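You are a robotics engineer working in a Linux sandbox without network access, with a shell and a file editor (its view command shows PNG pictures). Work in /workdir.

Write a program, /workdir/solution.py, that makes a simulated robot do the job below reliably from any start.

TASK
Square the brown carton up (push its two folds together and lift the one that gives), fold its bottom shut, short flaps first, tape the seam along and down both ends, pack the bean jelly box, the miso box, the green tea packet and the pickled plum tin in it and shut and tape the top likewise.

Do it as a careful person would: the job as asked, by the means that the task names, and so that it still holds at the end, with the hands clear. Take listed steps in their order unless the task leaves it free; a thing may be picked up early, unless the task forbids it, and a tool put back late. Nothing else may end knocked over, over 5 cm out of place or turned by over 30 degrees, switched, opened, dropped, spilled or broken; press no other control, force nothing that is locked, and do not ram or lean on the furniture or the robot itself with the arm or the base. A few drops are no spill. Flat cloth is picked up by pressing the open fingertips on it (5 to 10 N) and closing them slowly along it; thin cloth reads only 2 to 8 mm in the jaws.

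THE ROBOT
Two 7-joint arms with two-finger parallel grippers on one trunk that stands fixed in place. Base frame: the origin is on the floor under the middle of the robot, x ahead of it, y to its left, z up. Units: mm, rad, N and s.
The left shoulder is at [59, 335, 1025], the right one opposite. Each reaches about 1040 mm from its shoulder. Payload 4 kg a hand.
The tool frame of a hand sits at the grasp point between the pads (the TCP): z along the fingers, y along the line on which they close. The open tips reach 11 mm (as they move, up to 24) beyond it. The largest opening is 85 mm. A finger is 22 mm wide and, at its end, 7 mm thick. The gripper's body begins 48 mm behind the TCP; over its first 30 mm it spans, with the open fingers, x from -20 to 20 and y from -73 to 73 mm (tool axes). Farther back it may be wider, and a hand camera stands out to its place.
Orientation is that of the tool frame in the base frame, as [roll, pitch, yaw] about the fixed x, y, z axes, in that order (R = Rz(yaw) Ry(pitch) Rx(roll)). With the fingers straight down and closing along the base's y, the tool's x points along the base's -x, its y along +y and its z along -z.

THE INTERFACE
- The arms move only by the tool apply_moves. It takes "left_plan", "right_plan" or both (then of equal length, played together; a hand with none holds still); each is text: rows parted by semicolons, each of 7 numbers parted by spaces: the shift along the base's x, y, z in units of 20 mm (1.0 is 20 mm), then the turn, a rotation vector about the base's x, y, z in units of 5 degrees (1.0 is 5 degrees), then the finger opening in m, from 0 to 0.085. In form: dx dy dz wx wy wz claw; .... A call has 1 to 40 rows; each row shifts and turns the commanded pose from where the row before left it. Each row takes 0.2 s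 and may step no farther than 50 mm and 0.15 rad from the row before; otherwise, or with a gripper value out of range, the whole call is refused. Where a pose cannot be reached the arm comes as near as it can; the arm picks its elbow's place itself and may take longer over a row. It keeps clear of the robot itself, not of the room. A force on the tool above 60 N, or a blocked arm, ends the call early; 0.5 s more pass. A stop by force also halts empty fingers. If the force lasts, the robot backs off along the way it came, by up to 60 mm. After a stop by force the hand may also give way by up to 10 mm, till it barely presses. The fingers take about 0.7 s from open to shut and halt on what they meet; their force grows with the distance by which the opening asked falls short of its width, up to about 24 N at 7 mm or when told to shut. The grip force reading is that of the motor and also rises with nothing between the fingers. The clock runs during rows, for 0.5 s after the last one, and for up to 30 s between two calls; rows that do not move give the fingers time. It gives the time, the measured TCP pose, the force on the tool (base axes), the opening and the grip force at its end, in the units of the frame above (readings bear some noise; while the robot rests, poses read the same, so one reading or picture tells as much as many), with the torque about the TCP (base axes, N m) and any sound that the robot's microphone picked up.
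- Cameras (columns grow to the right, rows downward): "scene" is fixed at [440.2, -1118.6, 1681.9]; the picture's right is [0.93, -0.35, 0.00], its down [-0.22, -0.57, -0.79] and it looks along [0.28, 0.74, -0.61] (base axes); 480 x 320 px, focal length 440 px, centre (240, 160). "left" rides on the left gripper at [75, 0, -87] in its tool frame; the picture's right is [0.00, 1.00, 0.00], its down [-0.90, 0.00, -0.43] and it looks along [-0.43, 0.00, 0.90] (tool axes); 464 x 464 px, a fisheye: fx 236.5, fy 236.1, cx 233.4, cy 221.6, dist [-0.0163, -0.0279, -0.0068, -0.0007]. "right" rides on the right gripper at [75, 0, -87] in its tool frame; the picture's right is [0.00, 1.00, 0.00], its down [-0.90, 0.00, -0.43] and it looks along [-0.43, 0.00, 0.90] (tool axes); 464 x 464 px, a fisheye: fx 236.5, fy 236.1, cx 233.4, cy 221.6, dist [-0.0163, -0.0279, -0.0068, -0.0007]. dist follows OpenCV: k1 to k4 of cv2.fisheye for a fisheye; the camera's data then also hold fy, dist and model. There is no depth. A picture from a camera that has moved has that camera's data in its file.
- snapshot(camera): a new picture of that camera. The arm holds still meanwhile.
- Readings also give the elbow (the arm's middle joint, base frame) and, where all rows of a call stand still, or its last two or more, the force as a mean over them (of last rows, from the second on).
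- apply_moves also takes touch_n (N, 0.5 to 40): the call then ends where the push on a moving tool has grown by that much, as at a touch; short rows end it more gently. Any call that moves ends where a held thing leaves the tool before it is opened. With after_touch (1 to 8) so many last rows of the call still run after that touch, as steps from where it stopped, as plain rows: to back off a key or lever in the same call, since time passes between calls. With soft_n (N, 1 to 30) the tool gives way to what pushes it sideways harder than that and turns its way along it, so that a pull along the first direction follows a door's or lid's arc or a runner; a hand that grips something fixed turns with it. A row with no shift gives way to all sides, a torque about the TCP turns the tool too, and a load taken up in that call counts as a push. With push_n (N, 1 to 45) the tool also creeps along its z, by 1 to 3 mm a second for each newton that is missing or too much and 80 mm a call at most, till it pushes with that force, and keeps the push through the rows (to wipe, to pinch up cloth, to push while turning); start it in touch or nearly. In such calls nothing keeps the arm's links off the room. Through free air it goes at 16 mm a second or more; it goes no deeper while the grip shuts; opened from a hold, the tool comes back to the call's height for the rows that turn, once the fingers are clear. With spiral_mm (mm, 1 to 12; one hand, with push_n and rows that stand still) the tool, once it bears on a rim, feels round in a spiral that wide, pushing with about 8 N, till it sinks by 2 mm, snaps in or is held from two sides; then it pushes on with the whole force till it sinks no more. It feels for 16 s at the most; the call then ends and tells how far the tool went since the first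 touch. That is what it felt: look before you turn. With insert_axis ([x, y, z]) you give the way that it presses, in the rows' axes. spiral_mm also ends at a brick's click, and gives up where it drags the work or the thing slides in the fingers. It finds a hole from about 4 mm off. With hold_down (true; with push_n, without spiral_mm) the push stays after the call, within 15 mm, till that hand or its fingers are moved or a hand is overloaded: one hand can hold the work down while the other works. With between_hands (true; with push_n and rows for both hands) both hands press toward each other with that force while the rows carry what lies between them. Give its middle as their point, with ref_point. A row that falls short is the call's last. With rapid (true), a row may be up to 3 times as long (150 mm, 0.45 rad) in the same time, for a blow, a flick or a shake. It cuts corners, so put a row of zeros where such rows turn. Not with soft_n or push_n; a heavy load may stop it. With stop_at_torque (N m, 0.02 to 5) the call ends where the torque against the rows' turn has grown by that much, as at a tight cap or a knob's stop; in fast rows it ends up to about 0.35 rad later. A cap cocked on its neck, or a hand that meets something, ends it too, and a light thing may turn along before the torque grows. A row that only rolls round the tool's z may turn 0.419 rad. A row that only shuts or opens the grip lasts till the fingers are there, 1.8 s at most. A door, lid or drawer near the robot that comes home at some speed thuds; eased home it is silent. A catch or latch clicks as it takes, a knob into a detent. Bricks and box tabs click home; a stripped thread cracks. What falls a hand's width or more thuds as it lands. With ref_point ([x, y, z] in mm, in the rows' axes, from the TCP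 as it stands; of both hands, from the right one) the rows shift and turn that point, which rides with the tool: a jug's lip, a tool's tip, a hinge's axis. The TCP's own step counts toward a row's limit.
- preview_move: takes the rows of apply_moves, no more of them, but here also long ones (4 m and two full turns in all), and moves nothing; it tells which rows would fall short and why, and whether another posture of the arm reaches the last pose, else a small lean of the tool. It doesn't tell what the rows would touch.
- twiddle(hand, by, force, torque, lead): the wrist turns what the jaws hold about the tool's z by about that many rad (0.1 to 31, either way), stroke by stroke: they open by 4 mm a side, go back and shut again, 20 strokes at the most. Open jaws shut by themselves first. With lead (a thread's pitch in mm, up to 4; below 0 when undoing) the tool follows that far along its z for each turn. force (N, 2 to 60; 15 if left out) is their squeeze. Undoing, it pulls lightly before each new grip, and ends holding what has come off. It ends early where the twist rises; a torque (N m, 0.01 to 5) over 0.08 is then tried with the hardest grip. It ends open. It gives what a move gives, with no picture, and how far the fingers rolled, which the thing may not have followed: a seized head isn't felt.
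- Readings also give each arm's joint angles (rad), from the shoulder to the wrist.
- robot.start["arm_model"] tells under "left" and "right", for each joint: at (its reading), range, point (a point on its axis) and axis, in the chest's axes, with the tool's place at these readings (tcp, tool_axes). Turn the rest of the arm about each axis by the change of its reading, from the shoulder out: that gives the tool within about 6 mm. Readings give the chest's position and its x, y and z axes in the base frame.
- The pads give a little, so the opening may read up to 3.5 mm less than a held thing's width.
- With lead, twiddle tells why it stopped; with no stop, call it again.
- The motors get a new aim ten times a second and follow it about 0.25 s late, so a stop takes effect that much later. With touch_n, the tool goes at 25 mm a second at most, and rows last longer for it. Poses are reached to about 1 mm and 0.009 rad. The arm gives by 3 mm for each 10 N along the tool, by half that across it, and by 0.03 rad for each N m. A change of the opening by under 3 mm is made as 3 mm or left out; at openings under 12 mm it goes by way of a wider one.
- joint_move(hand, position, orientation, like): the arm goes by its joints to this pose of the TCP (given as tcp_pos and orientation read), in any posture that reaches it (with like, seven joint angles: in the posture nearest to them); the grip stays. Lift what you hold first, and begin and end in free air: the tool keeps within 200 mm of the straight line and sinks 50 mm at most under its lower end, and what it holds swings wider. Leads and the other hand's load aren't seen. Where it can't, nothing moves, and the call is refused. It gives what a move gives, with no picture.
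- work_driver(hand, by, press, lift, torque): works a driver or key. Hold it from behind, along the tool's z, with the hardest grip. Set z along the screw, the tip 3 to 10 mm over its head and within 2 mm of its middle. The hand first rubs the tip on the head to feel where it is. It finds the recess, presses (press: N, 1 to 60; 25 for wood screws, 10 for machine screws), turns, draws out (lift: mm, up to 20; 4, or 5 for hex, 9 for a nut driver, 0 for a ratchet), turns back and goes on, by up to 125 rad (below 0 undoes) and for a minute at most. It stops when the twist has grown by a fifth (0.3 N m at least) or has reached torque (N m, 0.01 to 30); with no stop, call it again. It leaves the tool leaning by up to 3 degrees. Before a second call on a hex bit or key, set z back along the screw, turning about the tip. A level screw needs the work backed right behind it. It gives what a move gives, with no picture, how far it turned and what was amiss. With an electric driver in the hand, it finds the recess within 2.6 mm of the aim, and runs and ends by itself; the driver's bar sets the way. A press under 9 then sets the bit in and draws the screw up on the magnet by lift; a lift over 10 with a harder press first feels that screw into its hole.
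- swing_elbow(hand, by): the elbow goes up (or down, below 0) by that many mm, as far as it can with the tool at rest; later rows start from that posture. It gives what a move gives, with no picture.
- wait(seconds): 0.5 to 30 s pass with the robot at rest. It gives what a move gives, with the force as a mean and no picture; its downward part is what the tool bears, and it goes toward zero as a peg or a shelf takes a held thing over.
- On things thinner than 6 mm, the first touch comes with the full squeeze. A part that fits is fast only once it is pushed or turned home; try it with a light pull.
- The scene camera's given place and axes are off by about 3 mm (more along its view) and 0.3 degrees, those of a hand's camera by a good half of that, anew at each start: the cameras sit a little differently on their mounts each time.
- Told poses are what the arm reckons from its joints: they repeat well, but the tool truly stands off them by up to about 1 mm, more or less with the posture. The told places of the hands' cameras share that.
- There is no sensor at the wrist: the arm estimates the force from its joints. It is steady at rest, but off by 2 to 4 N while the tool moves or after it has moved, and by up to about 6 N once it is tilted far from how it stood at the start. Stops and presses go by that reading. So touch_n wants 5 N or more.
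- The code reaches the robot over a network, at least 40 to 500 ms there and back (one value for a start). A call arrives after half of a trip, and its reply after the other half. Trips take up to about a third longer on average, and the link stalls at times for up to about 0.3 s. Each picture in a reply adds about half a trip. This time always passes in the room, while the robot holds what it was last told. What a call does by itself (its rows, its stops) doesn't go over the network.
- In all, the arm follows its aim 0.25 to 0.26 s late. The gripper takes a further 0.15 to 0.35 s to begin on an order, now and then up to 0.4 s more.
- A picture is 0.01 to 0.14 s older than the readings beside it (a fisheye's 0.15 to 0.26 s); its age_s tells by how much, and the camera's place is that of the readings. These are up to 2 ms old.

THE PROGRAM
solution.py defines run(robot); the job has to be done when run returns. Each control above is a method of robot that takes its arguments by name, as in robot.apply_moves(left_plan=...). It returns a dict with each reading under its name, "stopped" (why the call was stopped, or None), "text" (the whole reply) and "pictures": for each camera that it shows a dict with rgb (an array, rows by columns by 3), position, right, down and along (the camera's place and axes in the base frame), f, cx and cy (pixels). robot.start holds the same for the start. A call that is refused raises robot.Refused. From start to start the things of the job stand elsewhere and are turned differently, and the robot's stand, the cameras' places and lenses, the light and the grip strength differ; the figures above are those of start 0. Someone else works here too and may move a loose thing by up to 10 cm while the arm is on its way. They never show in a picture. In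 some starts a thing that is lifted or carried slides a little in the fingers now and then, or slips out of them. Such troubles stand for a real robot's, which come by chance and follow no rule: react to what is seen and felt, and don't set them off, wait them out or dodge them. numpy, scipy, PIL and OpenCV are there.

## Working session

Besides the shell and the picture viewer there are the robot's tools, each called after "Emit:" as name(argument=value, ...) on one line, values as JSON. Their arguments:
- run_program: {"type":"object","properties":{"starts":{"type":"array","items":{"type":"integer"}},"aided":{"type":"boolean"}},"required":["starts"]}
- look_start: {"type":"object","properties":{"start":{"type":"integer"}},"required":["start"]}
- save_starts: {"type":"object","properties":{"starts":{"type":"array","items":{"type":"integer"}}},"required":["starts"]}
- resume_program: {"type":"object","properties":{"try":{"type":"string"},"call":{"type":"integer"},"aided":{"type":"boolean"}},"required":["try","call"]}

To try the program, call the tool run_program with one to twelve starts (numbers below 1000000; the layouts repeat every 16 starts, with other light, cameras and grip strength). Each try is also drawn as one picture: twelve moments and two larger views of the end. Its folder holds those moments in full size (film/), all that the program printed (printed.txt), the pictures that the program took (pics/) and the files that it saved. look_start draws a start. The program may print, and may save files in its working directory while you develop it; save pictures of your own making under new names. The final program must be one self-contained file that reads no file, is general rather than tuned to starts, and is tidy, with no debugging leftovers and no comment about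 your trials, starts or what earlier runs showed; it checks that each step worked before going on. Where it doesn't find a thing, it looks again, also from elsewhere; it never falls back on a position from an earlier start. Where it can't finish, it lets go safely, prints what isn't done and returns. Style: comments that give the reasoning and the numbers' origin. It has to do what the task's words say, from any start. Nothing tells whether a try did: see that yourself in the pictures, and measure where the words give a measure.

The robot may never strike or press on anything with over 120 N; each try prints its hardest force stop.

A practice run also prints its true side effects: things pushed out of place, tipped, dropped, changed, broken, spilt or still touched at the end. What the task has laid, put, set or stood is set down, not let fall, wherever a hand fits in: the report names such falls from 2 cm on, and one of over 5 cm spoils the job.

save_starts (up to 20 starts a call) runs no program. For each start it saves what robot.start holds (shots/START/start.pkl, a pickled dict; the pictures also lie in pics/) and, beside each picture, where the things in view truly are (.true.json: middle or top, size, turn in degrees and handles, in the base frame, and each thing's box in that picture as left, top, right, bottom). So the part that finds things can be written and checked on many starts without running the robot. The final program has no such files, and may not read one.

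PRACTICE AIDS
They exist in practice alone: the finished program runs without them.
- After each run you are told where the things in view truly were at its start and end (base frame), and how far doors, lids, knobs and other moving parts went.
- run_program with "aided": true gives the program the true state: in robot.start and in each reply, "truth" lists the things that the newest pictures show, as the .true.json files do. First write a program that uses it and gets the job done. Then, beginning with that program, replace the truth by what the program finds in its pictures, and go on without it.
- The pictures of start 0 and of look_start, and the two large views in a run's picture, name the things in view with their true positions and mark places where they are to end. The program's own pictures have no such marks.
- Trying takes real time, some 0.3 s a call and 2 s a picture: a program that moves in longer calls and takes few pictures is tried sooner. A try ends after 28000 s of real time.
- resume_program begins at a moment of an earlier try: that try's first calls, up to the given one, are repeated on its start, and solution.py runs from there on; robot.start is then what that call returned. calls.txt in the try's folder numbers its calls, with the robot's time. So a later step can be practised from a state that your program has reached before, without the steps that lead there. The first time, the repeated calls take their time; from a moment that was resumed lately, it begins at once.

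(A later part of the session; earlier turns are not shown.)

```bash
cd /workdir && cat src/10_geometry.py src/20_body.py src/30_things.py
```

```text
"""Squares a flat carton, shuts and tapes its bottom, packs it, and shuts and tapes its top.

Every step looks (a model of the thing is fitted to the hands' pictures), plans (many ways
of holding the hands are tried against a model of the room and the robot), acts, and checks.
Lengths are in mm and angles in degrees, except for joint angles (rad).
"""
import contextlib
import copy
import itertools
import re

import cv2
import numpy as np
from scipy.spatial.distance import cdist
from scipy.spatial.transform import Rotation

X, Y, Z = np.eye(3)
HANDS = ("left", "right")
OTHER = {"left": "right", "right": "left"}
SIDE = {"left": 1, "right": -1}


class Trouble(Exception):
    """A step could not be planned, was stopped, or did not have its effect."""


class NoWay(Trouble):
    """No pose or route was found for a step; nothing has been touched."""


# ---------------------------------------------------------------------------------------
# Geometry. All of it broadcasts, so that hundreds of candidates are handled at once.
# ---------------------------------------------------------------------------------------

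def vec(*parts):
    return np.stack(np.broadcast_arrays(*parts), -1).astype(float)


def col(numbers):
    return np.asarray(numbers, float)[..., None]


def norm(v):
    return np.linalg.norm(v, axis=-1)


def unit(v):
    return v / col(norm(v))


def dot(a, b):
    return (a * b).sum(-1)


def cosd(angle):
    return np.cos(np.radians(angle))


def sind(angle):
    return np.sin(np.radians(angle))


def heading(angle):
    return vec(cosd(angle), sind(angle), 0)


def bearing(v):
    return np.degrees(np.arctan2(v[..., 1], v[..., 0]))


def wrap(angle, period=360):
    return (angle + period / 2) % period - period / 2


def level(point, z=0.0):
    """The point at another height."""
    return vec(point[..., 0], point[..., 1], z)


def turn(axis, angle):
    """The matrix of a turn about a unit axis."""
    k = np.cross(np.eye(3), np.asarray(axis, float)[..., None, :])
    return np.eye(3) + col(col(sind(angle))) * k + col(col(1 - cosd(angle))) * (k @ k)


def apply(matrix, v):
    return (matrix @ col(v))[..., 0]


def flip(matrix):
    return np.swapaxes(matrix, -1, -2)


def frame(z, y):
    """Axes with this z, and y as near to the given one as can be."""
    z, y = np.broadcast_arrays(unit(z), y)
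    y = unit(y - z * col(dot(y, z)))
    return np.stack([np.cross(y, z), y, z], -1)


def rotvec(matrix):
    return Rotation.from_matrix(matrix).as_rotvec()


def between(start, end, step, angle):
    """Poses (place, axes) from after start up to end, at most step mm and angle rad apart."""
    shift, spin = end[0] - start[0], rotvec(end[1] @ flip(start[1]))
    return max(1, int(np.ceil(max(norm(shift).max() / step, norm(spin).max() / angle) - 1e-6))), \
        lambda t: (start[0] + shift * t, Rotation.from_rotvec(spin * t).as_matrix() @ start[1])


def solid(centre, axes, half):
    """A block as one row: centre, axes, half sizes."""
    return np.concatenate([centre, np.ravel(axes), half])[None]


def corners(solids):
    signs = np.array(list(itertools.product((-1, 1), repeat=3)))
    return solids[:, None, :3] + (signs * solids[:, None, 12:]) @ flip(solids[:, 3:12].reshape(-1, 3, 3))


def distance(points, solids, matters=np.inf):
    """How far each point is from the nearest block (below 0 inside one); beyond matters, at least that far."""
    flat = points.reshape(-1, 3).astype(np.float32).T
    axes = flip(solids[:, 3:12].reshape(-1, 3, 3)).astype(np.float32)
    middle, half = apply(axes, solids[:, :3]).astype(np.float32), solids[:, 12:].astype(np.float32)
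    low, high = flat.min(1), flat.max(1)
    least = (np.abs(axes @ (high + low) / 2 - middle) - np.abs(axes) @ (high - low) / 2 - half).max(1)
    near = least <= max(matters, least.min())
    over = [np.abs(axes[near, i] @ flat - middle[near, i, None]) - half[near, i, None] for i in range(3)]
    outside = np.sqrt(sum(np.maximum(o, 0) ** 2 for o in over))
    inside = np.minimum(np.maximum(np.maximum(over[0], over[1]), over[2]), 0)
    return (outside + inside).min(0).reshape(points.shape[:-1])


def distance_to_balls(points, balls):
    """How far each point is from the nearest ball (rows of x, y, z, radius)."""
    return (cdist(balls[:, :3], points.reshape(-1, 3)) - balls[:, 3:4]).min(0).reshape(points.shape[:-1])


# ---------------------------------------------------------------------------------------
# The robot's body, as balls: rows of x, y, z, radius, and the room that is wanted round it.
# ---------------------------------------------------------------------------------------

TIP_WIDTH, TIP_THICK = 22.0, 7.3
WRIST = 310.0               # from the wrist's centre to the TCP, by the arm model
REACH = (245.0, 728.0)      # from the shoulder to the wrist's centre, at the elbow's two limits


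def tip_reach(gap):
    """How far the tips stand beyond the TCP: 11 mm when open, 23.5 when shut, on an arc."""
    return np.interp(gap, [0, 20, 40, 60, 85], [23.5, 23.3, 22, 18.5, 11])


# Tool frame. The camera's outer face (x = 96) and the box opposite (x = -52.5) were measured
# by touch, the rest in pictures of the hand.
HAND_BODY = np.array(
    [(0, y, -64, 19, 10) for y in (-18, 0, 18)]
    + [(0, 0, -102, 34, 14), (0, 0, -130, 38, 16), (0, 0, -165, 44, 20), (56, 0, -112, 17, 14)]
    + [(x, y, z, 9, 10) for x, z in ((70, -90), (87, -91), (87, -107)) for y in (-12, 12)]
    + [(-42, y, z, 10.5, 10) for y in (-15, 15) for z in (-93, -110)]
    + [(x, y, -152, 24, 14) for x, y in ((58, -34), (58, 0), (58, 34), (28, -28), (28, 28))]
    + [(0, 0, z, 47, 25) for z in (-205, -250)], float)


def hand_balls(gap):
    """The hand at an opening. The tips' balls are mere points, as tips are meant to touch."""
    end, pad = tip_reach(gap), gap / 2 + TIP_THICK / 2
    crank = np.interp(gap, [0, 40, 60, 85], [39, 18, 8, -7])    # the linkage's first link, 32 mm long
    knuckle, knuckle_z = 30.6 + 31.7 * cosd(crank), -83.5 + 31.7 * sind(crank)
    joint, joint_z = gap / 2 + 25, end - 51
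    finger = [(7.3, pad, end - 3.7, 0, 3.6), (7.3, pad, end - 15, 2, 3.6), (7.3, pad + 1, end - 28, 4, 3.6),
              (6, pad + 7, end - 40, 8, 5), (7, joint, joint_z, 7, 7),
              (7, (joint + knuckle) / 2, (joint_z + knuckle_z) / 2, 7, 8), (7, knuckle, knuckle_z, 7, 8)]
    both = [(sx * x, sy * y, z, r, room) for x, y, z, r, room in finger for sx in (-1, 1) for sy in (-1, 1)]
    return np.vstack([both, HAND_BODY])


# The links: (from joint, to joint, share of the way, radius, room). The elbow wants the most
# room, since the robot picks its place itself and may differ a little from the plan.
LINKS = np.array([(1, 3, 0.4, 52, 25), (1, 3, 0.6, 48, 30), (1, 3, 0.8, 52, 40), (1, 3, 1.0, 64, 45),
                  (3, 5, 0.3, 50, 40), (3, 5, 0.55, 48, 35), (3, 5, 0.8, 48, 30), (3, 5, 1.0, 55, 30)])


class Arm:
    """One arm's kinematics, for many postures at once."""

    def __init__(self, start, hand):
        model = start["arm_model"][hand]
        chest = np.array(start["chest position"], float)
        axes = Rotation.from_matrix(np.array(start["chest axes"], float).T).as_matrix()
        self.at = np.array(model["at"])
        self.low, self.high = np.array(model["range"]).T
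        self.points = np.array(model["point"]) @ axes.T + chest
        self.axes = unit(np.array(model["axis"]) @ axes.T)
        self.tcp = axes @ np.array(model["tcp"]) + chest
        self.tool = axes @ Rotation.from_matrix(np.array(model["tool_axes"]).T).as_matrix()
        self.shoulder = self.points[1]
        self.load = np.zeros((0, 5))    # what the hand holds, as balls in the tool frame

    def forward(self, q):
        """The TCP, the tool's axes, and a point on and the direction of each joint's axis."""
        spins = turn(self.axes, np.degrees(q - self.at))
        spin, shift = np.tile(np.eye(3), (len(q), 1, 1)), np.zeros((len(q), 3))
        points, axes = np.empty((2, len(q), 7, 3))
        for i in range(7):
            points[:, i], axes[:, i] = spin @ self.points[i] + shift, spin @ self.axes[i]
            spin = spin @ spins[:, i]
            shift = points[:, i] - spin @ self.points[i]
        return spin @ self.tcp + shift, spin @ self.tool, points, axes

    def track(self, q, place, tool, rounds, damping=1e-4):
        """Goes to a pose with the least joint motion, as the robot does in its rows.

        Gives the postures, what is left of the error (mm; a rad counts as 300), and the joints' places.
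        """
        for left in range(rounds, -1, -1):
            now, axes, points, joint_axes = self.forward(q)
            spin = tool @ flip(axes)
            skew = (spin - flip(spin))[:, [2, 0, 1], [1, 2, 0]] / 2
            angle = np.arctan2(norm(skew), (np.trace(spin, axis1=1, axis2=2) - 1) / 2)
            error = np.hstack([(place - now) / 1000, 0.3 * skew * col(angle / (norm(skew) + 1e-9))])
            if not left:
                return q, norm(error) * 1000, points
            jac = np.concatenate([np.cross(joint_axes, now[:, None] - points) / 1000, joint_axes * 0.3], 2)
            step = apply(jac, np.linalg.solve(flip(jac) @ jac + damping * np.eye(6), col(error))[..., 0])
            q = q + step * np.minimum(1, 0.6 / (np.abs(step).max(1, keepdims=True) + 1e-9))

    def stretch(self, place, tool):
        """How well a pose lies within reach: 1 is comfortable, 0 is at the limit."""
        span = norm(place - WRIST * tool[..., 2] - self.shoulder)
        return np.minimum((REACH[1] - span) / 30, (span - REACH[0]) / 40)

    def ease(self, q, through=False):
        """The same for the joints' limits and the straight postures, which the robot doesn't like to pass."""
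        limits = np.delete(np.minimum(q - self.low, self.high - q), 3, 1) / (0.4, 0.3, 0.4, 0.4, 0.2, 0.5)
        return np.min([limits.min(1), np.abs(q[:, 5]) / 0.3 + through, q[:, 1] / 0.15, q[:, 3] / 0.15], 0)

    @staticmethod
    def elbow_rise(points):
        """How far the elbow stands above the line from shoulder to wrist. joint_move shuns less than 35 mm."""
        line, upper = unit(points[:, 5] - points[:, 1]), points[:, 3] - points[:, 1]
        return upper[:, 2] - line[:, 2] * dot(upper, line)

    def hand(self, gap):
        return np.vstack([hand_balls(gap), self.load])

    @staticmethod
    def links(points):
        a, b = LINKS[:, :2].astype(int).T
        return points[:, a] + (points[:, b] - points[:, a]) * LINKS[:, 2:3]

    def body(self, q, gap):
        """The centres of all balls for each posture (links first), and their radius and room."""
        place, tool, points, _ = self.forward(q)
        hand = self.hand(gap)
        centres = np.concatenate([self.links(points), place[:, None] + hand[:, :3] @ flip(tool)], 1)
        return centres, np.vstack([LINKS[:, 3:], hand[:, 3:]])

    def balls(self, q, gap):
        """One posture, as rows of x, y, z, radius."""
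        centres, sizes = self.body(q[None], gap)
        return np.hstack([centres[0], sizes[:, :1]])


def aim(azimuth, lean, roll=0):
    """Tool axes for a hand that leans from upright toward an azimuth.

    With no roll the fingers close along a level line and the camera is on the upper side.
    """
    upright = np.column_stack([-X, Y, -Z])
    return turn(Z, azimuth) @ turn(Y, lean) @ upright @ turn(Z, roll)


def touch(point, tool, gap, toward, finger=0):
    """The pose in which the tips, going toward a direction, first meet something at a point.

    finger is +1 or -1 for the one finger on that side of the tool's y, or 0 for both.
    Within 5 degrees of flat, the middle of an edge counts instead of its corner.
    """
    lead = np.clip(12 * apply(flip(tool), toward), -1, 1)
    middle = finger * (gap + TIP_THICK) / 2
    half = np.where(finger == 0, gap / 2 + TIP_THICK, TIP_THICK / 2)
    corner = vec(lead[..., 0] * TIP_WIDTH / 2, middle + lead[..., 1] * half, tip_reach(gap))
    return Pose(point - apply(tool, corner), tool, gap)


class Pose:
    """A hand's place, axes and opening.

    press is added to the place only when the move is made: the arm is springy (about
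    0.75 mm for each N), so aiming past a surface sets the force on it.
    """

    def __init__(self, place, tool, gap, press=np.zeros(3)):
        self.place, self.tool, self.gap, self.press = place, tool, gap, press

    def __add__(self, shift):
        return Pose(self.place + shift, self.tool, self.gap, self.press)

    def __sub__(self, shift):
        return self + -shift

    def pressing(self, press):
        return Pose(self.place, self.tool, self.gap, press)

    def opened(self, gap):
        return Pose(self.place, self.tool, gap, self.press)

    def back(self, length):
        """Drawn back along the fingers."""
        return self - self.tool[..., 2] * length

    def carried(self, spin, start, end):
        """Moved with a thing that turns by spin while its point start goes to end."""
        return Pose(end + apply(spin, self.place - start), spin @ self.tool, self.gap, apply(spin, self.press))


# ---------------------------------------------------------------------------------------
# The things of the job. Their sizes are the makers' and were checked in pictures.
# ---------------------------------------------------------------------------------------

TABLE = 740.0
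LONG, WIDE, HIGH, FLAP, CARD = 220.0, 150.0, 101.0, 76.0, 3.2   # the carton, inside; its flaps; its card
SUNK = 4.0      # the short flaps' creases lie this much lower, so that the long flaps shut over them
SLOT = 3.0      # what is cut away at each side of a flap


class Carton:
    """Its axes run along the long walls, across them, and toward the end whose flaps are flaps[1].

    Walls 0 to 3 face -across, +along, +across and -along. skew is the angle between a long
    and a short wall (2 when flat, 90 when square); a flap is at 0 when open and 90 when shut.
    """

    name, colours = "carton", ["card"] * 12

    def __init__(self, centre, axes, skew, flaps=None):
        self.centre, self.axes, self.skew = centre, axes, skew
        self.flaps = np.zeros((2, 4)) if flaps is None else flaps

    def but(self, **changes):
        other = copy.copy(self)
        other.__dict__.update(changes)
        return other

    def folded(self, walls, angle):
        """With the upper flaps of these walls at that angle."""
        flaps = self.flaps.copy()
        flaps[1, walls] = angle
        return self.but(flaps=flaps)

    def wall(self, i):
        """The middle of a wall's inner face, its outward direction, and half its length and height."""
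        along, across, _ = self.axes.T
        sign = 1 if i in (1, 2) else -1
        if i % 2:
            out = along * sind(self.skew) + across * cosd(self.skew)
            return self.centre + sign * along * LONG / 2, sign * out, WIDE / 2, HIGH / 2 - SUNK
        short = across * sind(self.skew) - along * cosd(self.skew)
        return self.centre + sign * short * WIDE / 2, sign * across, LONG / 2, HIGH / 2

    def flap(self, i, end=1):
        """The middle of a flap's crease, the direction to its tip, and the way its outer face looks."""
        middle, out, _, height = self.wall(i)
        up, angle = self.axes[:, 2] * (2 * end - 1), self.flaps[end, i]
        return middle + up * height, up * cosd(angle) - out * sind(angle), out * cosd(angle) + up * sind(angle)

    def on_flap(self, i, radius, shift):
        """A point on an upper flap's outer face, radius from its crease, and the way into that face."""
        crease, tip, out = self.flap(i)
        return crease + col(radius) * tip + CARD * out + shift, -out

    def solids(self):
        """For each wall: the wall, its flaps[0] and its flaps[1]."""
        plates = []
        for i in range(4):
            middle, out, length, height = self.wall(i)
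            plates.append(solid(middle + out * CARD / 2, frame(out, self.axes[:, 2]), (length, height, CARD / 2)))
            for end in (0, 1):
                crease, tip, out = self.flap(i, end)
                plates.append(solid(crease + tip * FLAP / 2 + out * CARD / 2, frame(out, tip),
                                    (length - SLOT, FLAP / 2, CARD / 2)))
        return np.vstack(plates)

    looks = solids

    def moved(self, numbers):
        """Shifted along x and y, turned about the upright, and skewed, unless it lies flat."""
        carton = self.turned(turn(Z, numbers[2]), self.centre + level(numbers))
        return carton.but(skew=self.skew + numbers[3] * (self.skew > 5)).resting()

    def resting(self):
        return self.but(centre=self.centre + Z * (TABLE - corners(self.solids())[..., 2].min()))

    def turned(self, spin, centre):
        return self.but(centre=centre, axes=spin @ self.axes)

    def facing(self, yaw):
        """The same standing carton, named so that flaps[1] are the upper ones and along is nearest to yaw."""
        along, across, up = self.axes.T
        flaps, skew = self.flaps, self.skew
        if up[2] < 0:
            across, up, flaps, skew = -across, -up, flaps[::-1, [2, 1, 0, 3]], 180 - skew
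        if along @ heading(yaw) < 0:
            along, across, flaps = -along, -across, flaps[:, [2, 3, 0, 1]]
        return Carton(self.centre, np.column_stack([along, across, up]), skew, flaps)


def block(size, centre=(0, 0, 0), yaw=0):
    return solid(np.array(centre, float), turn(Z, yaw), np.array(size, float) / 2)


def drum(diameter, height, centre=(0, 0, 0), count=4):
    """An upright cylinder, as so many crossed blocks."""
    return np.vstack([block((diameter, diameter * np.tan(np.pi / 2 / count), height), centre, k * 180 / count) for k in range(count)])


GUN, TRAY, TRAY_FLOOR = "tape gun", "tray", 4.0
JELLY, MISO, TEA, TIN = GOODS = ("bean jelly box", "miso box", "green tea packet", "pickled plum tin")

# The tape gun's frame: x from the handle to the head, z up as it lies on its side, 29 mm above the table.
GUN_HEIGHT, HANDLE_Y = 29.0, -18.0
ROLL, ROLL_RADIUS = np.array([38.0, 9.0, 0.0]), 54.0
ROLLER, ROLLER_RADIUS = np.array([142.0, -50.5, 0.0]), 12.0
HANDLE = block((130, 22, 34), (-88, HANDLE_Y, 0))
GUN_BALLS = np.array(
    [(x, HANDLE_Y, 0, 17, 15) for x in (-138, -108, -78)]
    + [(*(ROLL + heading(a) * (ROLL_RADIUS - 14))[:2], z, 14, 6) for a in range(0, 360, 40) for z in (-15, 15)]
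    + [(*ROLLER[:2], z, 0, 4) for z in (-22, 0, 22)]
    + [(x, y, z, r, 2) for x, y, r in ((128, -27, 0), (105, -30, 8)) for z in (-22, 22)], float)

# For each thing: the blocks that it fills, and, with their colours, those by which it is known in pictures.
SHAPES = {name: (block(size), [(block(size), colour)]) for name, size, colour in (
    (JELLY, (110, 38, 28), "purple"), (MISO, (70, 52, 40), "orange"), (TEA, (75, 48, 36), "deep green"))}
SHAPES[TIN] = drum(52, 43), [(drum(52, 10, (0, 0, 16.5), 7), "red")]    # its lid; the rest is a mirror
SHAPES[TRAY] = block((200, 240, 14)), [(block((194, 234, 12)), "green")]
SHAPES[GUN] = (np.vstack([HANDLE, drum(2 * ROLL_RADIUS, 58, ROLL), block((76, 44, 58), (118, -40, 0), -10)]),
               [(HANDLE, "red"), (drum(74, 49, ROLL, 7), "red")]
               + [(block((18, 19, 48), ROLL + heading(a) * (ROLL_RADIUS - 9), a), "orange") for a in range(0, 360, 20)])


class Thing:
    """A rigid thing, by its name and where its frame is."""

    def __init__(self, name, centre, axes):
        self.name, self.centre, self.axes = name, centre, axes
        self.colours = [colour for blocks, colour in SHAPES[name][1] for _ in blocks]

    def place(self, blocks, grow=0.0):
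        return np.hstack([self.centre + blocks[:, :3] @ self.axes.T,
                          (self.axes @ blocks[:, 3:12].reshape(-1, 3, 3)).reshape(-1, 9), blocks[:, 12:] + grow])

    def solids(self, grow=0.0):
        return self.place(SHAPES[self.name][0], grow)

    def looks(self):
        return self.place(np.vstack([blocks for blocks, _ in SHAPES[self.name][1]]))

    def turned(self, spin, centre):
        return Thing(self.name, centre, spin @ self.axes)

    def moved(self, numbers):
        return self.turned(turn(Z, numbers[2]), self.centre + level(numbers))

    def outline(self):
        """Its length, width and height as it lies, and the bearing of its length."""
        size = 2 * SHAPES[self.name][0][0, 12:] if self.name != TIN else np.array([52.0, 52.0, 43.0])
        upright = np.abs(self.axes[2]).argmax()
        length, width = sorted({0, 1, 2} - {upright}, key=lambda axis: -size[axis])
        return size[[length, width, upright]], bearing(self.axes[:, length])

    def resting(self, floor=TABLE):
        return Thing(self.name, self.centre + Z * (floor - corners(self.solids())[..., 2].min()), self.axes)


class Room:
    """The table by its front left corner, where it meets the side wall, and the way into its depth."""

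    def __init__(self, corner, yaw):
        self.corner, self.yaw = level(corner, TABLE), yaw
        self.deep, self.leftward = heading(yaw), heading(yaw + 90)
        at = lambda depth, left, z: self.corner + self.deep * depth + self.leftward * left + Z * z
        self.table = block((1000, 2000, 200), at(500, -1000, -100), yaw)
        self.rest = np.vstack([
            block((5000, 400, 3000), at(0, 190, 0), yaw),           # the wall, taken 10 mm nearer
            block((560, 2000, 640), at(720, -1000, 0), yaw),        # the instruction card and all behind it
            block((400, 4000, 3000), at(880, -1000, 0), yaw),       # the back wall
            block((1200, 400, 3000), at(400, -1700, 0), yaw),       # the furniture beyond the table's right end
            block((4000, 4000, 400), (0, 0, 1900)),                 # nothing is known of what is higher up
            block((170, 380, 80), at(385, -230, 0), yaw),           # the cloth behind the tray
            block((400, 440, 1000), (-230, 0, TABLE + 500)),        # the robot's trunk, between its arms
            block((320, 910, 200), (0, 0, TABLE - 100)),            # the robot's stand and its arms' feet
            block((100, 110, 640), (59, 332, TABLE)), block((100, 110, 640), (59, -332, TABLE))])

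    def depth(self, points):
        return (points - self.corner) @ self.deep
```

```bash
cd /workdir && cat src/40_planner.py src/50_motion.py
```

```text
# ---------------------------------------------------------------------------------------
# Planning. A score of 1 means that every ball has the room it wants, 0 that one touches.
# ---------------------------------------------------------------------------------------

GOOD, PASSABLE = 0.7, 0.3


def fittest(score):
    """Which candidates pass; if hardly any do, those that come nearest, so that better ones can be bred from them."""
    return np.argsort(-score, kind="stable")[:max(12, (score > 0.05).sum())]


class Plan:
    """Many candidate ways for one or both hands through the same stages, of which one is chosen.

    fill(plan, *arguments) draws the free choices and adds the stages. Given a parent, the
    choices are drawn near to those of its best candidates.
    """

    def __init__(self, fill, arguments, random, count, parent=None, spread=0.0):
        self.random, self.count, self.parent, self.spread = random, count, parent, spread
        self.draws, self.stages, self.solids, self.ways, self.cost = [], [], [], {}, {}
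        self.other = {}     # from which pose on a resting arm will be where (as balls), if not where it is
        self.busy = ()      # hands that are at work already, and so must go on from their present posture
        self.through = ()   # hands whose wrist has to pass through straight, which it does with the elbow well out
        self.correction = np.eye(3), 0 * Z, 0 * Z
        self.score, self.merit, self.best, self.joints, self.elite = -99.0, -99.0, {}, {}, []
        fill(self, *arguments)

    def some(self, low, high):
        draw = self.random.uniform(0, 1, self.count)
        if self.parent:
            near = np.resize(self.parent.draws[len(self.draws)][self.parent.elite], self.count)
            draw = np.clip(near + self.random.normal(0, self.spread, self.count) * (np.arange(self.count) > 1), 0, 0.999)
        self.draws.append(draw)
        return low + (high - low) * draw

    def any(self, *choices):
        return np.array(choices)[self.some(0, len(choices)).astype(int)]

    def add(self, stage, solids, **poses):
        """Appends a pose for each hand (one left out stays), with poses between for the checks."""
        full = lambda a, *shape: np.broadcast_to(a, (self.count, *shape))
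        poses = {h: Pose(full(p.place, 3), full(p.tool, 3, 3), p.gap, full(p.press, 3)) for h, p in poses.items()}
        poses = {**{h: way[-1] for h, way in self.ways.items()}, **poses}
        lines = {h: between((way[-1].place, way[-1].tool), (poses[h].place, poses[h].tool), 32, 0.3)
                 for h, way in self.ways.items()}
        parts = max([n for n, _ in lines.values()], default=1)
        for k in range(1, parts + 1):
            for hand, pose in poses.items():
                self.ways.setdefault(hand, []).append(Pose(*lines[hand][1](k / parts), pose.gap) if k < parts else pose)
            self.stages.append(stage if k == parts else None)
            self.solids.append(solids)

    def poses(self, *stages):
        """The chosen poses of these stages, for each hand."""
        return {h: [Pose(p.place[self.best[h]] + p.press[self.best[h]], p.tool[self.best[h]], p.gap).carried(*self.correction)
                    for p, stage in zip(way, self.stages) if stage in stages] for h, way in self.ways.items()}

    def follow(self, planned, seen):
        """Moves the plan with a thing that isn't quite where it was planned for. Tells whether that will do."""
        spin = seen.axes @ planned.axes.T
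        self.correction = spin, planned.centre, level(seen.centre, planned.centre[2])
        return norm(seen.centre - planned.centre) < 9 and np.degrees(norm(rotvec(spin))) < 4

    def outcome(self):
        spin, start, end = self.correction
        return self.result.turned(spin, end + spin @ (self.result.centre - start))

    def placed(self, arm, hand, k, which):
        """The hand's balls at the kth pose of some candidates: centres, radius and room."""
        pose, balls = self.ways[hand][k], arm.hand(self.ways[hand][k].gap)
        return pose.place[which, None] + balls[:, :3] @ flip(pose.tool[which]), balls[:, 3], balls[:, 4]

    def shortlist(self, arm, hand, now, still):
        """One hand's best (bonus, score, candidate, postures); still is the resting arm's balls, if any."""
        def room(k, centres, radius, wanted):
            free = np.hstack([distance(centres[:, part], self.solids[k], (radius + wanted)[part].max())
                              for part in np.array_split(np.arange(len(radius)), 1 + len(radius) // 30)])
            balls = [still] + [balls for first, balls in self.other.items() if first <= k]
            if balls[-1] is not None:
                free = np.minimum(free, distance_to_balls(centres, balls[-1]) - 8)
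            return ((free - radius) / wanted).min(1)

        way, cost = self.ways[hand], self.cost.get(hand, 0) + np.zeros(self.count)
        score = np.minimum(1, np.min([arm.stretch(p.place + p.press, p.tool) for p in way], 0))
        top = fittest(score)
        if score.max() < -1.5:
            return []
        for k in range(len(way)):
            score[top] = np.minimum(score[top], room(k, *self.placed(arm, hand, k, top)))
            top = top[fittest(score[top])]
        top = top[np.argsort(cost[top] - score[top])[:40]]

        # Postures for the first pose: from the present one, and from seeds all over the joints' ranges.
        seeds = 1 if hand in self.busy else max(20, 120 // len(top))
        which = np.repeat(top, seeds)
        q = self.random.uniform(arm.low, arm.high, (len(which), 7))
        q[:, 0], q[:, 1], q[:, 3] = q[:, 0] * 0.6, np.abs(q[:, 1]) * 0.7, np.abs(q[:, 3])
        for k in range(min(seeds, 5)):
            q[k::seeds] = now + self.random.normal(0, 0.15 * k, (len(top), 7))
        if self.parent and seeds > 1:
            q[5::seeds] = self.parent.joints[hand][0]
        q = wrap(arm.track(q, way[0].place[which], way[0].tool[which], 22, 1e-3)[0], 2 * np.pi)
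        score, path = score[which], np.zeros((len(which), 0, 7))
        for k, pose in enumerate(way):
            q, error, points = arm.track(q, pose.place[which], pose.tool[which], 3)
            links = arm.links(points)
            own = norm(links[:, :3, None] - self.placed(arm, hand, k, which)[0][:, None, ::3]).min((1, 2))
            score = np.min([score, 2 - error / 2, arm.ease(q, hand in self.through), (own - 75) / 40, (arm.elbow_rise(points) - 20 + 15 * k) / 40,
                            room(k, links, LINKS[:, 3], LINKS[:, 4])], 0)
            alive = fittest(score)
            q, which, score, path = q[alive], which[alive], score[alive], np.hstack([path, q[:, None]])[alive]
        # An elbow that is high and on its own side leaves the most freedom for the steps to come.
        elbow = (points[alive, 3] - arm.shoulder) @ vec(0, 0.4 * SIDE[hand], 1)
        if hand in self.through:
            elbow = 3 * np.minimum(SIDE[hand] * (arm.forward(path[:, 0])[2][:, 3] - arm.shoulder)[:, 1], 260)
        travel = np.abs(path[:, 0] - now).max(1) + 2 * (path[:, 0, 5] * now[5] < 0)     # a wrist that flips swings wide
        bonus = elbow / 2000 - cost[which] - 0.05 * travel
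        chosen = []
        for i in np.argsort(-score - bonus):
            if len(chosen) < 60 and sum(c[2] == which[i] for c in chosen) < 2:
                chosen.append((bonus[i], score[i], which[i], path[i]))
        return chosen

    def choose(self, bot):
        hands = list(self.ways)
        still = bot.balls(OTHER[hands[0]]) if len(hands) == 1 else None
        lists = []
        for hand in hands:
            lists.append(self.shortlist(bot.arms[hand], hand, bot.joints(hand), still))
            if not lists[-1]:
                return self
        bodies = {}

        def body(hand, entry):
            if id(entry) not in bodies:
                bodies[id(entry)] = [bot.arms[hand].body(q[None], pose.gap) for q, pose in zip(entry[3], self.ways[hand])]
            return bodies[id(entry)]

        def apart(a, b):
            # The robot itself refuses to bring its two arms nearer than about 8 mm.
            return min(((cdist(p[0], q[0]) - s[:, :1] - t[:, 0] - 8) / np.maximum(s[:, 1:], t[:, 1])).min()
                       for (p, s), (q, t) in zip(body(hands[0], a), body(hands[1], b)))

        # Sets in the order of their own merit, till none can be among the best in spite of the room between the arms.
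        ranking = []
        for entries in sorted(itertools.product(*lists), key=lambda es: -min(e[1] for e in es) - np.mean([e[0] for e in es]))[:900]:
            bonus, score = np.mean([e[0] for e in entries]), min(e[1] for e in entries)
            if len(ranking) > 5 and score + bonus <= ranking[5][0]:
                break
            score = min(score, apart(*entries)) if len(hands) == 2 else score
            ranking = sorted(ranking + [(score + bonus, score, entries)], key=lambda r: -r[0])[:6]
        self.merit, self.score, entries = ranking[0]
        self.best, self.joints = ({h: e[i] for h, e in zip(hands, entries)} for i in (2, 3))
        self.elite = [e[2] for _, _, entries in ranking for e in entries]
        return self


def best_plan(bot, what, options, enough=GOOD):
    """The plan of the first of these options, each (fill, arguments...), that is good; or else the best."""
    best = None
    for fill, *arguments in options:
        plan = Plan(fill, arguments, bot.random, 500).choose(bot)
        for spread, hopeless in ((0.25, -5), (0.18, -2), (0.12, -0.8), (0.1, 0), (0.06, 0.15)):
            if hopeless < plan.score < enough + spread:
                plan = max(plan, Plan(fill, arguments, bot.random, 150, plan, spread).choose(bot), key=lambda p: p.merit)
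        if best is None or plan.score > best.score:
            best = plan
        if plan.score >= enough:
            break
    if best is None or best.score < PASSABLE:
        raise NoWay("no way to " + what)
    return best


def find_route(arm, start, goal, gap, solids, other, seed):
    """Postures from start to goal between which the joints can turn evenly, clear of everything."""
    def clearance(q):
        centres, sizes = arm.body(q, gap)
        free = np.minimum(distance(centres, solids, 100), distance_to_balls(centres, other)) - sizes[:, 0]
        own = norm(centres[:, :3, None] - centres[:, None, len(LINKS)::3]).min((1, 2)) - 75
        return np.column_stack([free[:, :len(LINKS)].min(1), free[:, len(LINKS):].min(1), own, arm.elbow_rise(arm.forward(q)[2]) - 10])

    ends = clearance(np.array([start, goal]))

    def advance(a, b):
        """The last free posture on the way from a to b."""
        q = np.linspace(a, b, int(np.abs(b - a).max() / 0.05) + 2)
        # 30 mm all round, but near either end no more than there is at that end.
        wanted = np.minimum(30, np.min([room - 4 + 25 * col(norm(q - end)) for room, end in zip(ends, (start, goal))], 0))
        blocked = np.flatnonzero((clearance(q) < wanted).any(1))
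        return q[max(blocked[0] - 2, 0)] if len(blocked) else b

    # Two trees of free ways grow from both ends till they meet; a branch is a list of postures.
    random, trees = np.random.default_rng(seed), ([[start]], [[goal]])
    low, high = np.maximum(arm.low + 0.15, (-9, 0.15, -9, 0.5, -9, -9, -9)), arm.high - 0.15
    for k in range(1200):
        target, branches = np.clip((start, goal)[k % 2] + random.normal(0, min(k / 40, 1), 7) * random.uniform(), low, high), {}
        for side in (k % 2, 1 - k % 2):
            nearest = min(trees[side], key=lambda branch: norm(branch[-1] - target))
            reached, wanted = advance(nearest[-1], target), target
            branches[side], target = nearest + [reached], reached
            trees[side].append(branches[side])
        if reached is wanted:
            route, short = branches[0] + branches[1][::-1], [start]
            while len(route) > 1:
                skip = next((i for i in range(len(route) - 1, 1, -1) if advance(route[0], route[i]) is route[i]), 1)
                route = route[skip:]
                short.append(route[0])
            return short
    return None


# ---------------------------------------------------------------------------------------
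# Moving
# ---------------------------------------------------------------------------------------

class Bot:
    """The robot, with its last readings and the poses that its hands were last told."""

    def __init__(self, robot):
        self.robot, self.last, self.heard = robot, robot.start, ""
        self.carrying, self.random = set(), np.random.default_rng(0)
        self.arms = {h: Arm(robot.start, h) for h in HANDS}
        self.told = {h: Pose(self.place(h), self.tool(h), min(85.0, self.gap(h))) for h in HANDS}

    def place(self, hand):
        return np.array(self.last[hand + "_tcp_pos"], float)

    def tool(self, hand):
        return Rotation.from_euler("xyz", self.last[hand + "_orientation"]).as_matrix()

    def gap(self, hand):
        return float(self.last[hand + "_finger_gap"])

    def force(self, hand):
        return np.array(self.last[hand + "_force"], float)

    def joints(self, hand):
        return np.array(self.last[hand + "_joint angles"], float)

    def balls(self, hand, loaded=True):
        balls = self.arms[hand].balls(self.joints(hand), self.gap(hand))
        return balls if loaded else balls[:len(balls) - len(self.arms[hand].load)]

    def call(self, control, **arguments):
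        self.last = {**self.last, **getattr(self.robot, control)(**arguments)}
        self.heard += " ".join(re.findall(r"heard:.*", self.last["text"]))

    def halted(self):
        """After a stop the robot goes on from where the hands are."""
        self.told = {h: Pose(self.place(h), self.tool(h), self.told[h].gap) for h in HANDS}

    def go(self, ways, step=20.0, angle=0.1, **options):
        """Takes the hands through lists of poses together, in rows of at most step mm and angle rad.

        Tells whether a touch that was asked for ended the move; any other stop is Trouble.
        """
        rows, last = {h: [] for h in ways}, {h: self.told[h] for h in ways}
        for poses in zip(*ways.values()):
            poses = dict(zip(ways, poses))
            lines = {h: between((last[h].place, last[h].tool), (p.place, p.tool), step, angle) for h, p in poses.items()}
            parts = max(n for n, _ in lines.values())
            for hand, pose in poses.items():
                gaps = np.linspace(last[hand].gap, pose.gap, parts + 1)
                rows[hand] += [Pose(*lines[hand][1](k / parts), gaps[k]) for k in range(1, parts + 1)]
            last = poses
        for _ in range(30):
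            self.call("apply_moves", **{h + "_plan": self.write(h, rows[h][:40]) for h in ways}, **options)
            text, done = self.last["text"], 40
            if self.last["stopped"] or re.search("out of reach|fell short", text):
                self.halted()
                if "as much as was asked" in text:
                    return True
                # Card that leaves two open tips is taken for a lost load and ends the call: go on.
                row = re.search(r"stopped in row (\d+) \((\w+) hand\): the held thing left", text)
                if not row or row.group(2) in self.carrying:
                    raise Trouble("a move was stopped: %s" % (self.last["stopped"] or "out of reach"))
                done = min(int(row.group(1)), len(rows[row.group(2)]) - 1)
            rows = {h: rows[h][done:] for h in ways}
            if not any(rows.values()):
                return False
        raise Trouble("a move was stopped again and again")

    def write(self, hand, poses):
        """Poses as the text of rows, in the interface's units, within its limits of 50 mm and 0.15 rad."""
        rows = []
        for pose in poses:
            told = self.told[hand]
            shift, spin = pose.place - told.place, rotvec(pose.tool @ told.tool.T)
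            shift, spin = shift * min(1, 49 / (norm(shift) + 1e-9)), spin * min(1, 0.148 / (norm(spin) + 1e-9))
            rows.append(" ".join("%.5f" % n for n in (*shift / 20, *np.degrees(spin) / 5, pose.gap / 1000)))
            self.told[hand] = Pose(told.place + shift, Rotation.from_rotvec(spin).as_matrix() @ told.tool, pose.gap)
        return ";".join(rows)

    def play(self, plan, *stages, shift=None, gap=None, only=None, **options):
        """Plays stages of a plan; if given, with a correction to each hand's places, another opening, or one hand only."""
        ways = {h: [(p if gap is None else p.opened(gap)) + (shift or {}).get(h, 0) for p in way]
                for h, way in plan.poses(*stages).items() if only in (None, h)}
        return self.go(ways, **options)

    def grip(self, **gaps):
        self.go({h: [self.told[h].opened(gap)] for h, gap in gaps.items()})

    def begin(self, plan, solids):
        """Brings the hands to a plan's first poses, in the postures that it needs."""
        first = {h: way[0] for h, way in plan.poses(plan.stages[0]).items() if h not in plan.busy}
        gaps = {h: p.gap for h, p in first.items() if abs(p.gap - self.told[h].gap) > 3}
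        if gaps:
            self.grip(**gaps)
        for attempt in range(6):
            for hand in list(first)[::(1, -1)[attempt % 2]]:
                route = find_route(self.arms[hand], self.joints(hand), plan.joints[hand][0], self.gap(hand),
                                   solids, self.balls(OTHER[hand]), attempt)
                if route and self.travel(hand, route, first[hand], 0.9 / (1 + attempt / 2)):
                    del first[hand]
            if not first:
                return
        raise NoWay("no free way for the arms")

    def travel(self, hand, route, end, stride):
        """Tells whether the arm kept to the route. joint_move finds no long ways, so it gets strides of some rad."""
        def pose(q):
            place, tool = (a[0] for a in self.arms[hand].forward(q[None])[:2])
            return end if np.allclose(q, route[-1]) else Pose(place, tool, end.gap)

        for start, goal in zip(route, route[1:]):
            strides = np.linspace(start, goal, int(np.abs(goal - start).max() / stride) + 2)
            for before, q in zip(strides, strides[1:]):
                aimed = pose(q).opened(self.told[hand].gap)
                try:
                    self.call("joint_move", hand=hand, position=aimed.place.tolist(), like=q.tolist(),
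                              orientation=Rotation.from_matrix(aimed.tool).as_euler("xyz").tolist())
                    if self.last["stopped"]:
                        self.halted()
                        raise Trouble("an arm was stopped on its way: %s" % self.last["stopped"])
                    self.told[hand] = aimed
                except self.robot.Refused:
                    # It wants more room from the other arm than rows do.
                    self.go({hand: [pose(p).opened(aimed.gap) for p in np.linspace(before, q, 7)[1:]]}, 35, 0.12)
                if np.abs(self.joints(hand) - q).max() > 0.35:
                    return False
        return True
```

```bash
cd /workdir && cat src/60_vision.py
```

```text
# ---------------------------------------------------------------------------------------
# Seeing
# ---------------------------------------------------------------------------------------

# A tint is (log red/green, log green/blue) less that of the grey mat, which takes out shade and colour cast.
# For each colour, as measured in pictures: its tint's direction, how far that may be off, and its least size.
COLOURS = {"card": (76, 24, 0.12), "orange": (67, 15, 0.25), "red": (-2, 15, 0.25), "purple": (-38, 16, 0.15),
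           "green": (148, 40, 0.06), "deep green": (128, 20, 0.26)}
GREY = np.array([0.07, 0.1])    # the mat itself in most pictures, to within 0.06


class View:
    """A picture, its camera, and how far along each pixel's ray the robot is in the way."""

    def __init__(self, picture, robot_balls=(), grey=GREY):
        self.rgb = np.asarray(picture["rgb"])[..., :3].astype(np.float32)
        self.place = np.array(picture["position"], float)
        self.axes = np.column_stack([picture[k] for k in ("right", "down", "along")]).astype(float)
        self.focal = np.array([picture["f"], picture.get("fy", picture["f"])])
        self.middle = np.array([picture["cx"], picture["cy"]]) - 0.5    # counted from the first pixel's middle
        self.dist = np.array(picture["dist"]) if picture.get("model") == "fisheye" else None

        logs = np.log(cv2.GaussianBlur(self.rgb, (0, 0), 0.9) + 6)
        self.raw_tint = logs[..., :2] - logs[..., 1:]
        self.against(grey)
        # Shadows have edges too, so brightness counts for less than tint.
        features = np.dstack([self.raw_tint, logs.mean(2) / 3])
        self.slopes = np.gradient(features, axis=1), np.gradient(features, axis=0)

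        self.free = np.full(self.rgb.shape[:2], 1e4, np.float32)
        for *centre, radius in sorted(robot_balls, key=lambda ball: -norm(ball[:3] - self.place)):
            away, radius = norm(centre - self.place), max(radius + 4, 8)
            if (centre - self.place) @ self.axes[:, 2] > radius + 15:
                pixel = self.project(np.array(centre))[0]
                cv2.circle(self.free, pixel.astype(int), int(1.1 * self.focal[0] * np.arcsin(radius / away)), away - radius, -1)

    def against(self, grey):
        """Works out how much each pixel is like each colour, given the mat's own tint."""
        self.tint = (self.raw_tint - grey).astype(np.float32)
        size, hue = norm(self.tint), bearing(self.tint)
        self.like = {name: np.clip((width - np.abs(hue - middle)) / 8 + 0.5, 0, 1) * np.clip(1.5 * size / least - 1, 0, 1)
                     for name, (middle, width, least) in COLOURS.items()}
        return self

    def project(self, points):
        """The pixels of points, and which of them lie in the picture."""
        local = (points - self.place) @ self.axes
        if self.dist is None:
            plane, ahead = local[..., :2] / np.maximum(local[..., 2:], 1), local[..., 2] > 1
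        else:
            off = norm(local[..., :2]) + 1e-9
            angle = np.arctan2(off, local[..., 2])
            bent = angle * (1 + np.polyval(np.append(self.dist[::-1], 0), angle ** 2))
            plane, ahead = local[..., :2] * col(bent / off), angle < 1.06    # beyond, the lens's rim is dark
        pixels = self.middle + self.focal * plane
        return pixels, ahead & (pixels > 1).all(-1) & (pixels < np.array(self.rgb.shape[1::-1]) - 2).all(-1)

    def shows(self, points):
        """The same, but leaving out the points that the robot hides."""
        pixels, seen = self.project(points)
        return pixels, seen & (norm(points - self.place) < self.sample(self.free, pixels, cv2.INTER_NEAREST))

    @staticmethod
    def sample(image, pixels, how=cv2.INTER_LINEAR):
        flat = pixels.reshape(-1, 2).astype(np.float32)
        padded = np.resize(flat, (len(flat) // 1000 + 1, 1000, 2))      # remap takes no very long rows
        values = cv2.remap(image, padded, None, how, borderMode=cv2.BORDER_REPLICATE)
        return values.reshape(-1, *image.shape[2:])[:len(flat)].reshape(*pixels.shape[:-1], *image.shape[2:])

    def likeness(self, pixels, colours):
        """How much the pixels have their colours, which are given along the last axis."""
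        like = np.zeros(pixels.shape[:-1])
        for name in set(colours) & set(COLOURS):
            like[..., colours == name] = self.sample(self.like[name], pixels[..., colours == name, :])
        return like

    def cast(self, points, solids):
        """For the rays through points: how far they go till they meet a block, which that is, and its face's normal."""
        axes = solids[:, 3:12].reshape(-1, 3, 3).astype(np.float32)
        start = apply(flip(axes), self.place - solids[:, :3]).T[:, :, None].astype(np.float32)
        way = axes.transpose(2, 0, 1) @ unit(points - self.place).T.astype(np.float32) + 1e-9
        half = np.copysign(solids[:, 12:].T[:, :, None].astype(np.float32), way)
        enter = (-half - start) / way
        reach = np.where((enter.max(0) < ((half - start) / way).min(0)) & (enter.max(0) > 0), enter.max(0), 1e4)
        first, each = reach.argmin(0), np.arange(len(points))
        return reach[first, each], first, axes[first, :, enter[:, first, each].argmax(0)]


def on_blocks(solids, which, local):
    """Points that are given in their blocks' own frames."""
    return solids[which, :3] + apply(solids[which, 3:12].reshape(-1, 3, 3), local)


def block_edges(solids, step):
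    """Points along all edges that aren't very short: their block, their place in its frame, and the edge's direction there."""
    found = []
    for k, half in enumerate(solids[:, 12:]):
        for axis in np.flatnonzero(half > 2.5):
            count = int(np.ceil(2 * half[axis] / step))
            found += [(k, *np.roll((t, a, b), axis) * half, *np.eye(3)[axis])
                      for t in (2 * np.arange(count) + 1) / count - 1 for a in (-1, 1) for b in (-1, 1)]
    found = np.array(found)
    return found[:, 0].astype(int), found[:, 1:4], found[:, 4:]


class Fit:
    """Lays a model over the edges in some views.

    model(numbers) gives its blocks, and colours one colour for each block. The numbers are
    sought within about spread of those at the start; others are blocks that may hide it.
    """

    OFFSETS = np.arange(-20, 20.1, 0.5)     # mm to either side of an edge of the model

    def __init__(self, views, model, colours, start, spread, others, random):
        self.views, self.model, self.colours, self.others = views, model, np.append(colours, "none"), others
        self.numbers, spread = np.array(start, float), np.array(spread, float)
        solids = model(self.numbers)
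        self.edges = block_edges(solids, np.clip(np.ptp(corners(solids), axis=(0, 1)).max() / 22, 5, 14))
        for share, blurs in ((1, (5, 3.5, 2.5, 2)), (0.25, (2, 1.5, 1.5))):
            slopes, marks = self.marks(spread)
            self.support = self.worth = self.grasp = 0.0
            if len(marks) < 10:
                return
            best, each = np.zeros((1, len(spread))), np.arange(len(marks))
            for k, blur in enumerate(blurs):
                near = np.minimum(marks @ np.exp(-(self.OFFSETS[:, None] - self.OFFSETS) ** 2 / (2 * blur ** 2)), 1)
                steps = best[random.integers(len(best), size=500)]
                steps[20:] += random.normal(0, share * 0.5 ** k, (480, len(spread)))
                found = near[each, np.clip(np.rint(steps @ slopes * 2).astype(int) + 40, 0, 80)]
                # What the views don't tell stays as it was.
                order = np.argsort(dot(*[steps + (self.numbers - start) / spread] * 2) - found.sum(1))[:12]
                best, found = steps[order], found[order[0]]
            self.numbers = self.numbers + best[:4].mean(0) * spread
        self.support, self.worth = found.mean(), (found - 0.25).sum()
        # How many edge points hold it in the way in which it is least sure; a round thing's turn doesn't count.
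        levers = np.array([slope / np.abs(slope).max() for slope in slopes[:3] if np.abs(slope).max() > 1.2])
        self.grasp = np.linalg.eigvalsh(levers * found @ levers.T)[0]

    def convincing(self):
        """Right fits have 0.4 to 0.9 of their edges borne out, chance ones under 0.35."""
        return self.support > 0.36 and self.worth > 12 and self.grasp > 2.5

    def marks(self, spread):
        """For each edge point in view: how each number shifts it, and how well the picture's edges beside it would suit."""
        which, local, direction = self.edges
        solids = self.model(self.numbers)
        points = on_blocks(solids, which, local)
        ways = on_blocks(solids, which, local + direction) - points
        shifts = np.array([on_blocks(self.model(self.numbers + step / 20), which, local) - points for step in np.diag(spread)]) * 20
        everything, slopes, marks = np.vstack([solids, self.others]), [np.zeros((len(spread), 0))], [np.zeros((0, 81))]
        for view in self.views:
            sideways, away = np.cross(ways, unit(points - view.place)), norm(points - view.place)
            use = np.flatnonzero(view.shows(points)[1] & (norm(sideways) > 0.4) & (away > 60) & (away < 800))
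            use = use[view.cast(points[use], everything)[0] > away[use] - 2.5]
            # An edge shows where the rays on its two sides meet different colours, slopes or depths.
            sideways = unit(sideways[use])
            (far, one, face), (other_far, two, other_face) = (view.cast(points[use] + sideways * s, everything) for s in (-1.7, 1.7))
            colours = [self.colours[np.where(f < 1e4, np.minimum(k, len(solids)), -1)] for f, k in ((far, one), (other_far, two))]
            real = (colours[0] != colours[1]) | (colours[0] != "none") & ((np.abs(dot(face, other_face)) < 0.8) | (np.abs(far - other_far) > 25))
            use, sideways = use[real], sideways[real]
            if not len(use):
                continue
            pixels, seen = view.shows(points[use] + self.OFFSETS[:, None, None] * sideways)
            normal = unit(pixels[41] - pixels[39])
            steep = norm(sum(view.sample(slope, pixels) * normal[:, k:k + 1] for k, slope in enumerate(view.slopes)))
            mark = steep ** 2 / (steep ** 2 + 0.015 ** 2) * seen * (steep > np.roll(steep, 1, 0)) * (steep >= np.roll(steep, -1, 0))
            for side, own, beside in ((-1, colours[0][real], colours[1][real]), (1, colours[1][real], colours[0][real])):
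                like = view.likeness(pixels + normal * side * 2.5, np.where(own == "none", beside, own))
                mark *= np.where(own == "none", 1 - 0.5 * like, 0.25 + 0.75 * like)
            slopes.append(dot(shifts[:, use], sideways))
            marks.append(mark.T)
        return np.hstack(slopes), np.vstack(marks)


def likely_places(views, solids, colours, centre, reach, swing, random, count):
    """Distinct shifts (up to reach) and turns about centre (up to swing) that put blocks on pixels of their colours."""
    areas = solids[:, 12] * solids[:, 13]
    which = random.choice(len(solids), 150, p=areas / areas.sum())
    points = on_blocks(solids, which, solids[which, 12:] * random.uniform((-1, -1, 0.5), 1, (150, 3))) - centre
    size = norm(points[:, :2]).mean()

    def rate(moves, some=150):
        placed = centre + level(moves)[:, None] + points[:some] @ flip(turn(Z, moves[:, 2]))
        return sum((seen * (view.likeness(pixels, np.array(colours)[which[:some]]) - 0.5)).sum(1)
                   for view in views for pixels, seen in [view.shows(placed)])

    moves = random.uniform(-1, 1, (4000, 3)) * (reach, reach, swing)
    rates, chosen = rate(moves, 50), []
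    for _ in range(count):
        best = moves[rates.argmax()]
        rates[norm((moves - best) * (1, 1, np.radians(size))) < 0.7 * size] = -np.inf
        for step in size / np.array([4, 6, 10, 16]):
            near = best + np.vstack([0 * Z, random.normal(0, step, (40, 3)) * (1, 1, np.degrees(1 / size))])
            best = near[rate(near).argmax()]
        chosen.append(best)
    return chosen


def find(views, guesses, others, reach, swing, random):
    """The thing that suits the pictures best, and its fit: one of the guesses, shifted up to reach and turned up to swing."""
    def fit(guess, numbers):
        found = Fit(views, lambda n: guess.moved(n).looks(), guess.colours, numbers, (8, 8, 5, 3), others, random)
        return guess.moved(found.numbers), found

    tried = []
    for guess in guesses:
        moves = likely_places(views, guess.looks(), guess.colours, guess.centre, reach, swing, random, 6)
        tried += [fit(guess, (*move, 0)) for move in [0 * Z] + moves]
    # A second fit starts with the right edges in sight, and is no longer drawn toward a poor start.
    expected, *rivals = (fit(thing, np.zeros(4)) for thing, _ in tried[:1] + sorted(tried[1:], key=lambda t: -t[1].worth)[:3])
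    rival = max(rivals, key=lambda t: t[1].worth)
    return expected if expected[1].worth > 0.87 * rival[1].worth else rival


def find_room(views):
    """The table's front edge and its end at the side wall.

    The wood is a warmer colour than floor and wall, so in a view from above the two lines are
    those, square to each other, across which the warmth rises the most.
    """
    step, best = 5, (0, None)
    grid = vec(*np.meshgrid(np.arange(-300, 1500, step), np.arange(-1200, 1200, step), indexing="ij"), TABLE)
    rise, count = 0, 0
    for view in views:
        pixels, seen = view.project(grid)
        colour = cv2.GaussianBlur(view.sample(view.rgb, pixels), (0, 0), 1) + 8
        seen = cv2.erode(seen.astype(np.uint8), np.ones((7, 7)))
        warmth = np.clip(np.log(colour[..., 0] / colour[..., 2]), 0.2, 0.65)
        rise, count = rise + np.stack(np.gradient(warmth), -1) * col(seen), count + seen
    rise = (rise / col(np.maximum(count, 1))).astype(np.float32)
    depth, left = np.meshgrid(np.arange(300, 1250, step), np.arange(-800, 900, step), indexing="ij")
    for yaw in np.arange(-60, 60.1, 1.0):
        deep, leftward = heading(yaw)[:2], heading(yaw + 90)[:2]
        cells = (col(depth) * deep + col(left) * leftward - grid[0, 0, :2]) / step
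        turned = cv2.remap(rise, cells[..., ::-1].astype(np.float32), None, cv2.INTER_LINEAR)
        front = np.clip(turned @ deep, -0.03, 0.03)[:80].sum(1)
        row = front.argmax()
        wall = np.clip(-turned @ leftward, -0.03, 0.03)[row:row + 150, 200:].sum(0)
        if front[row] + wall.max() > best[0]:
            best = front[row] + wall.max(), Room(heading(yaw) * depth[row, 0] + heading(yaw + 90) * left[0, 200 + wall.argmax()], yaw)
    return best[1]
```

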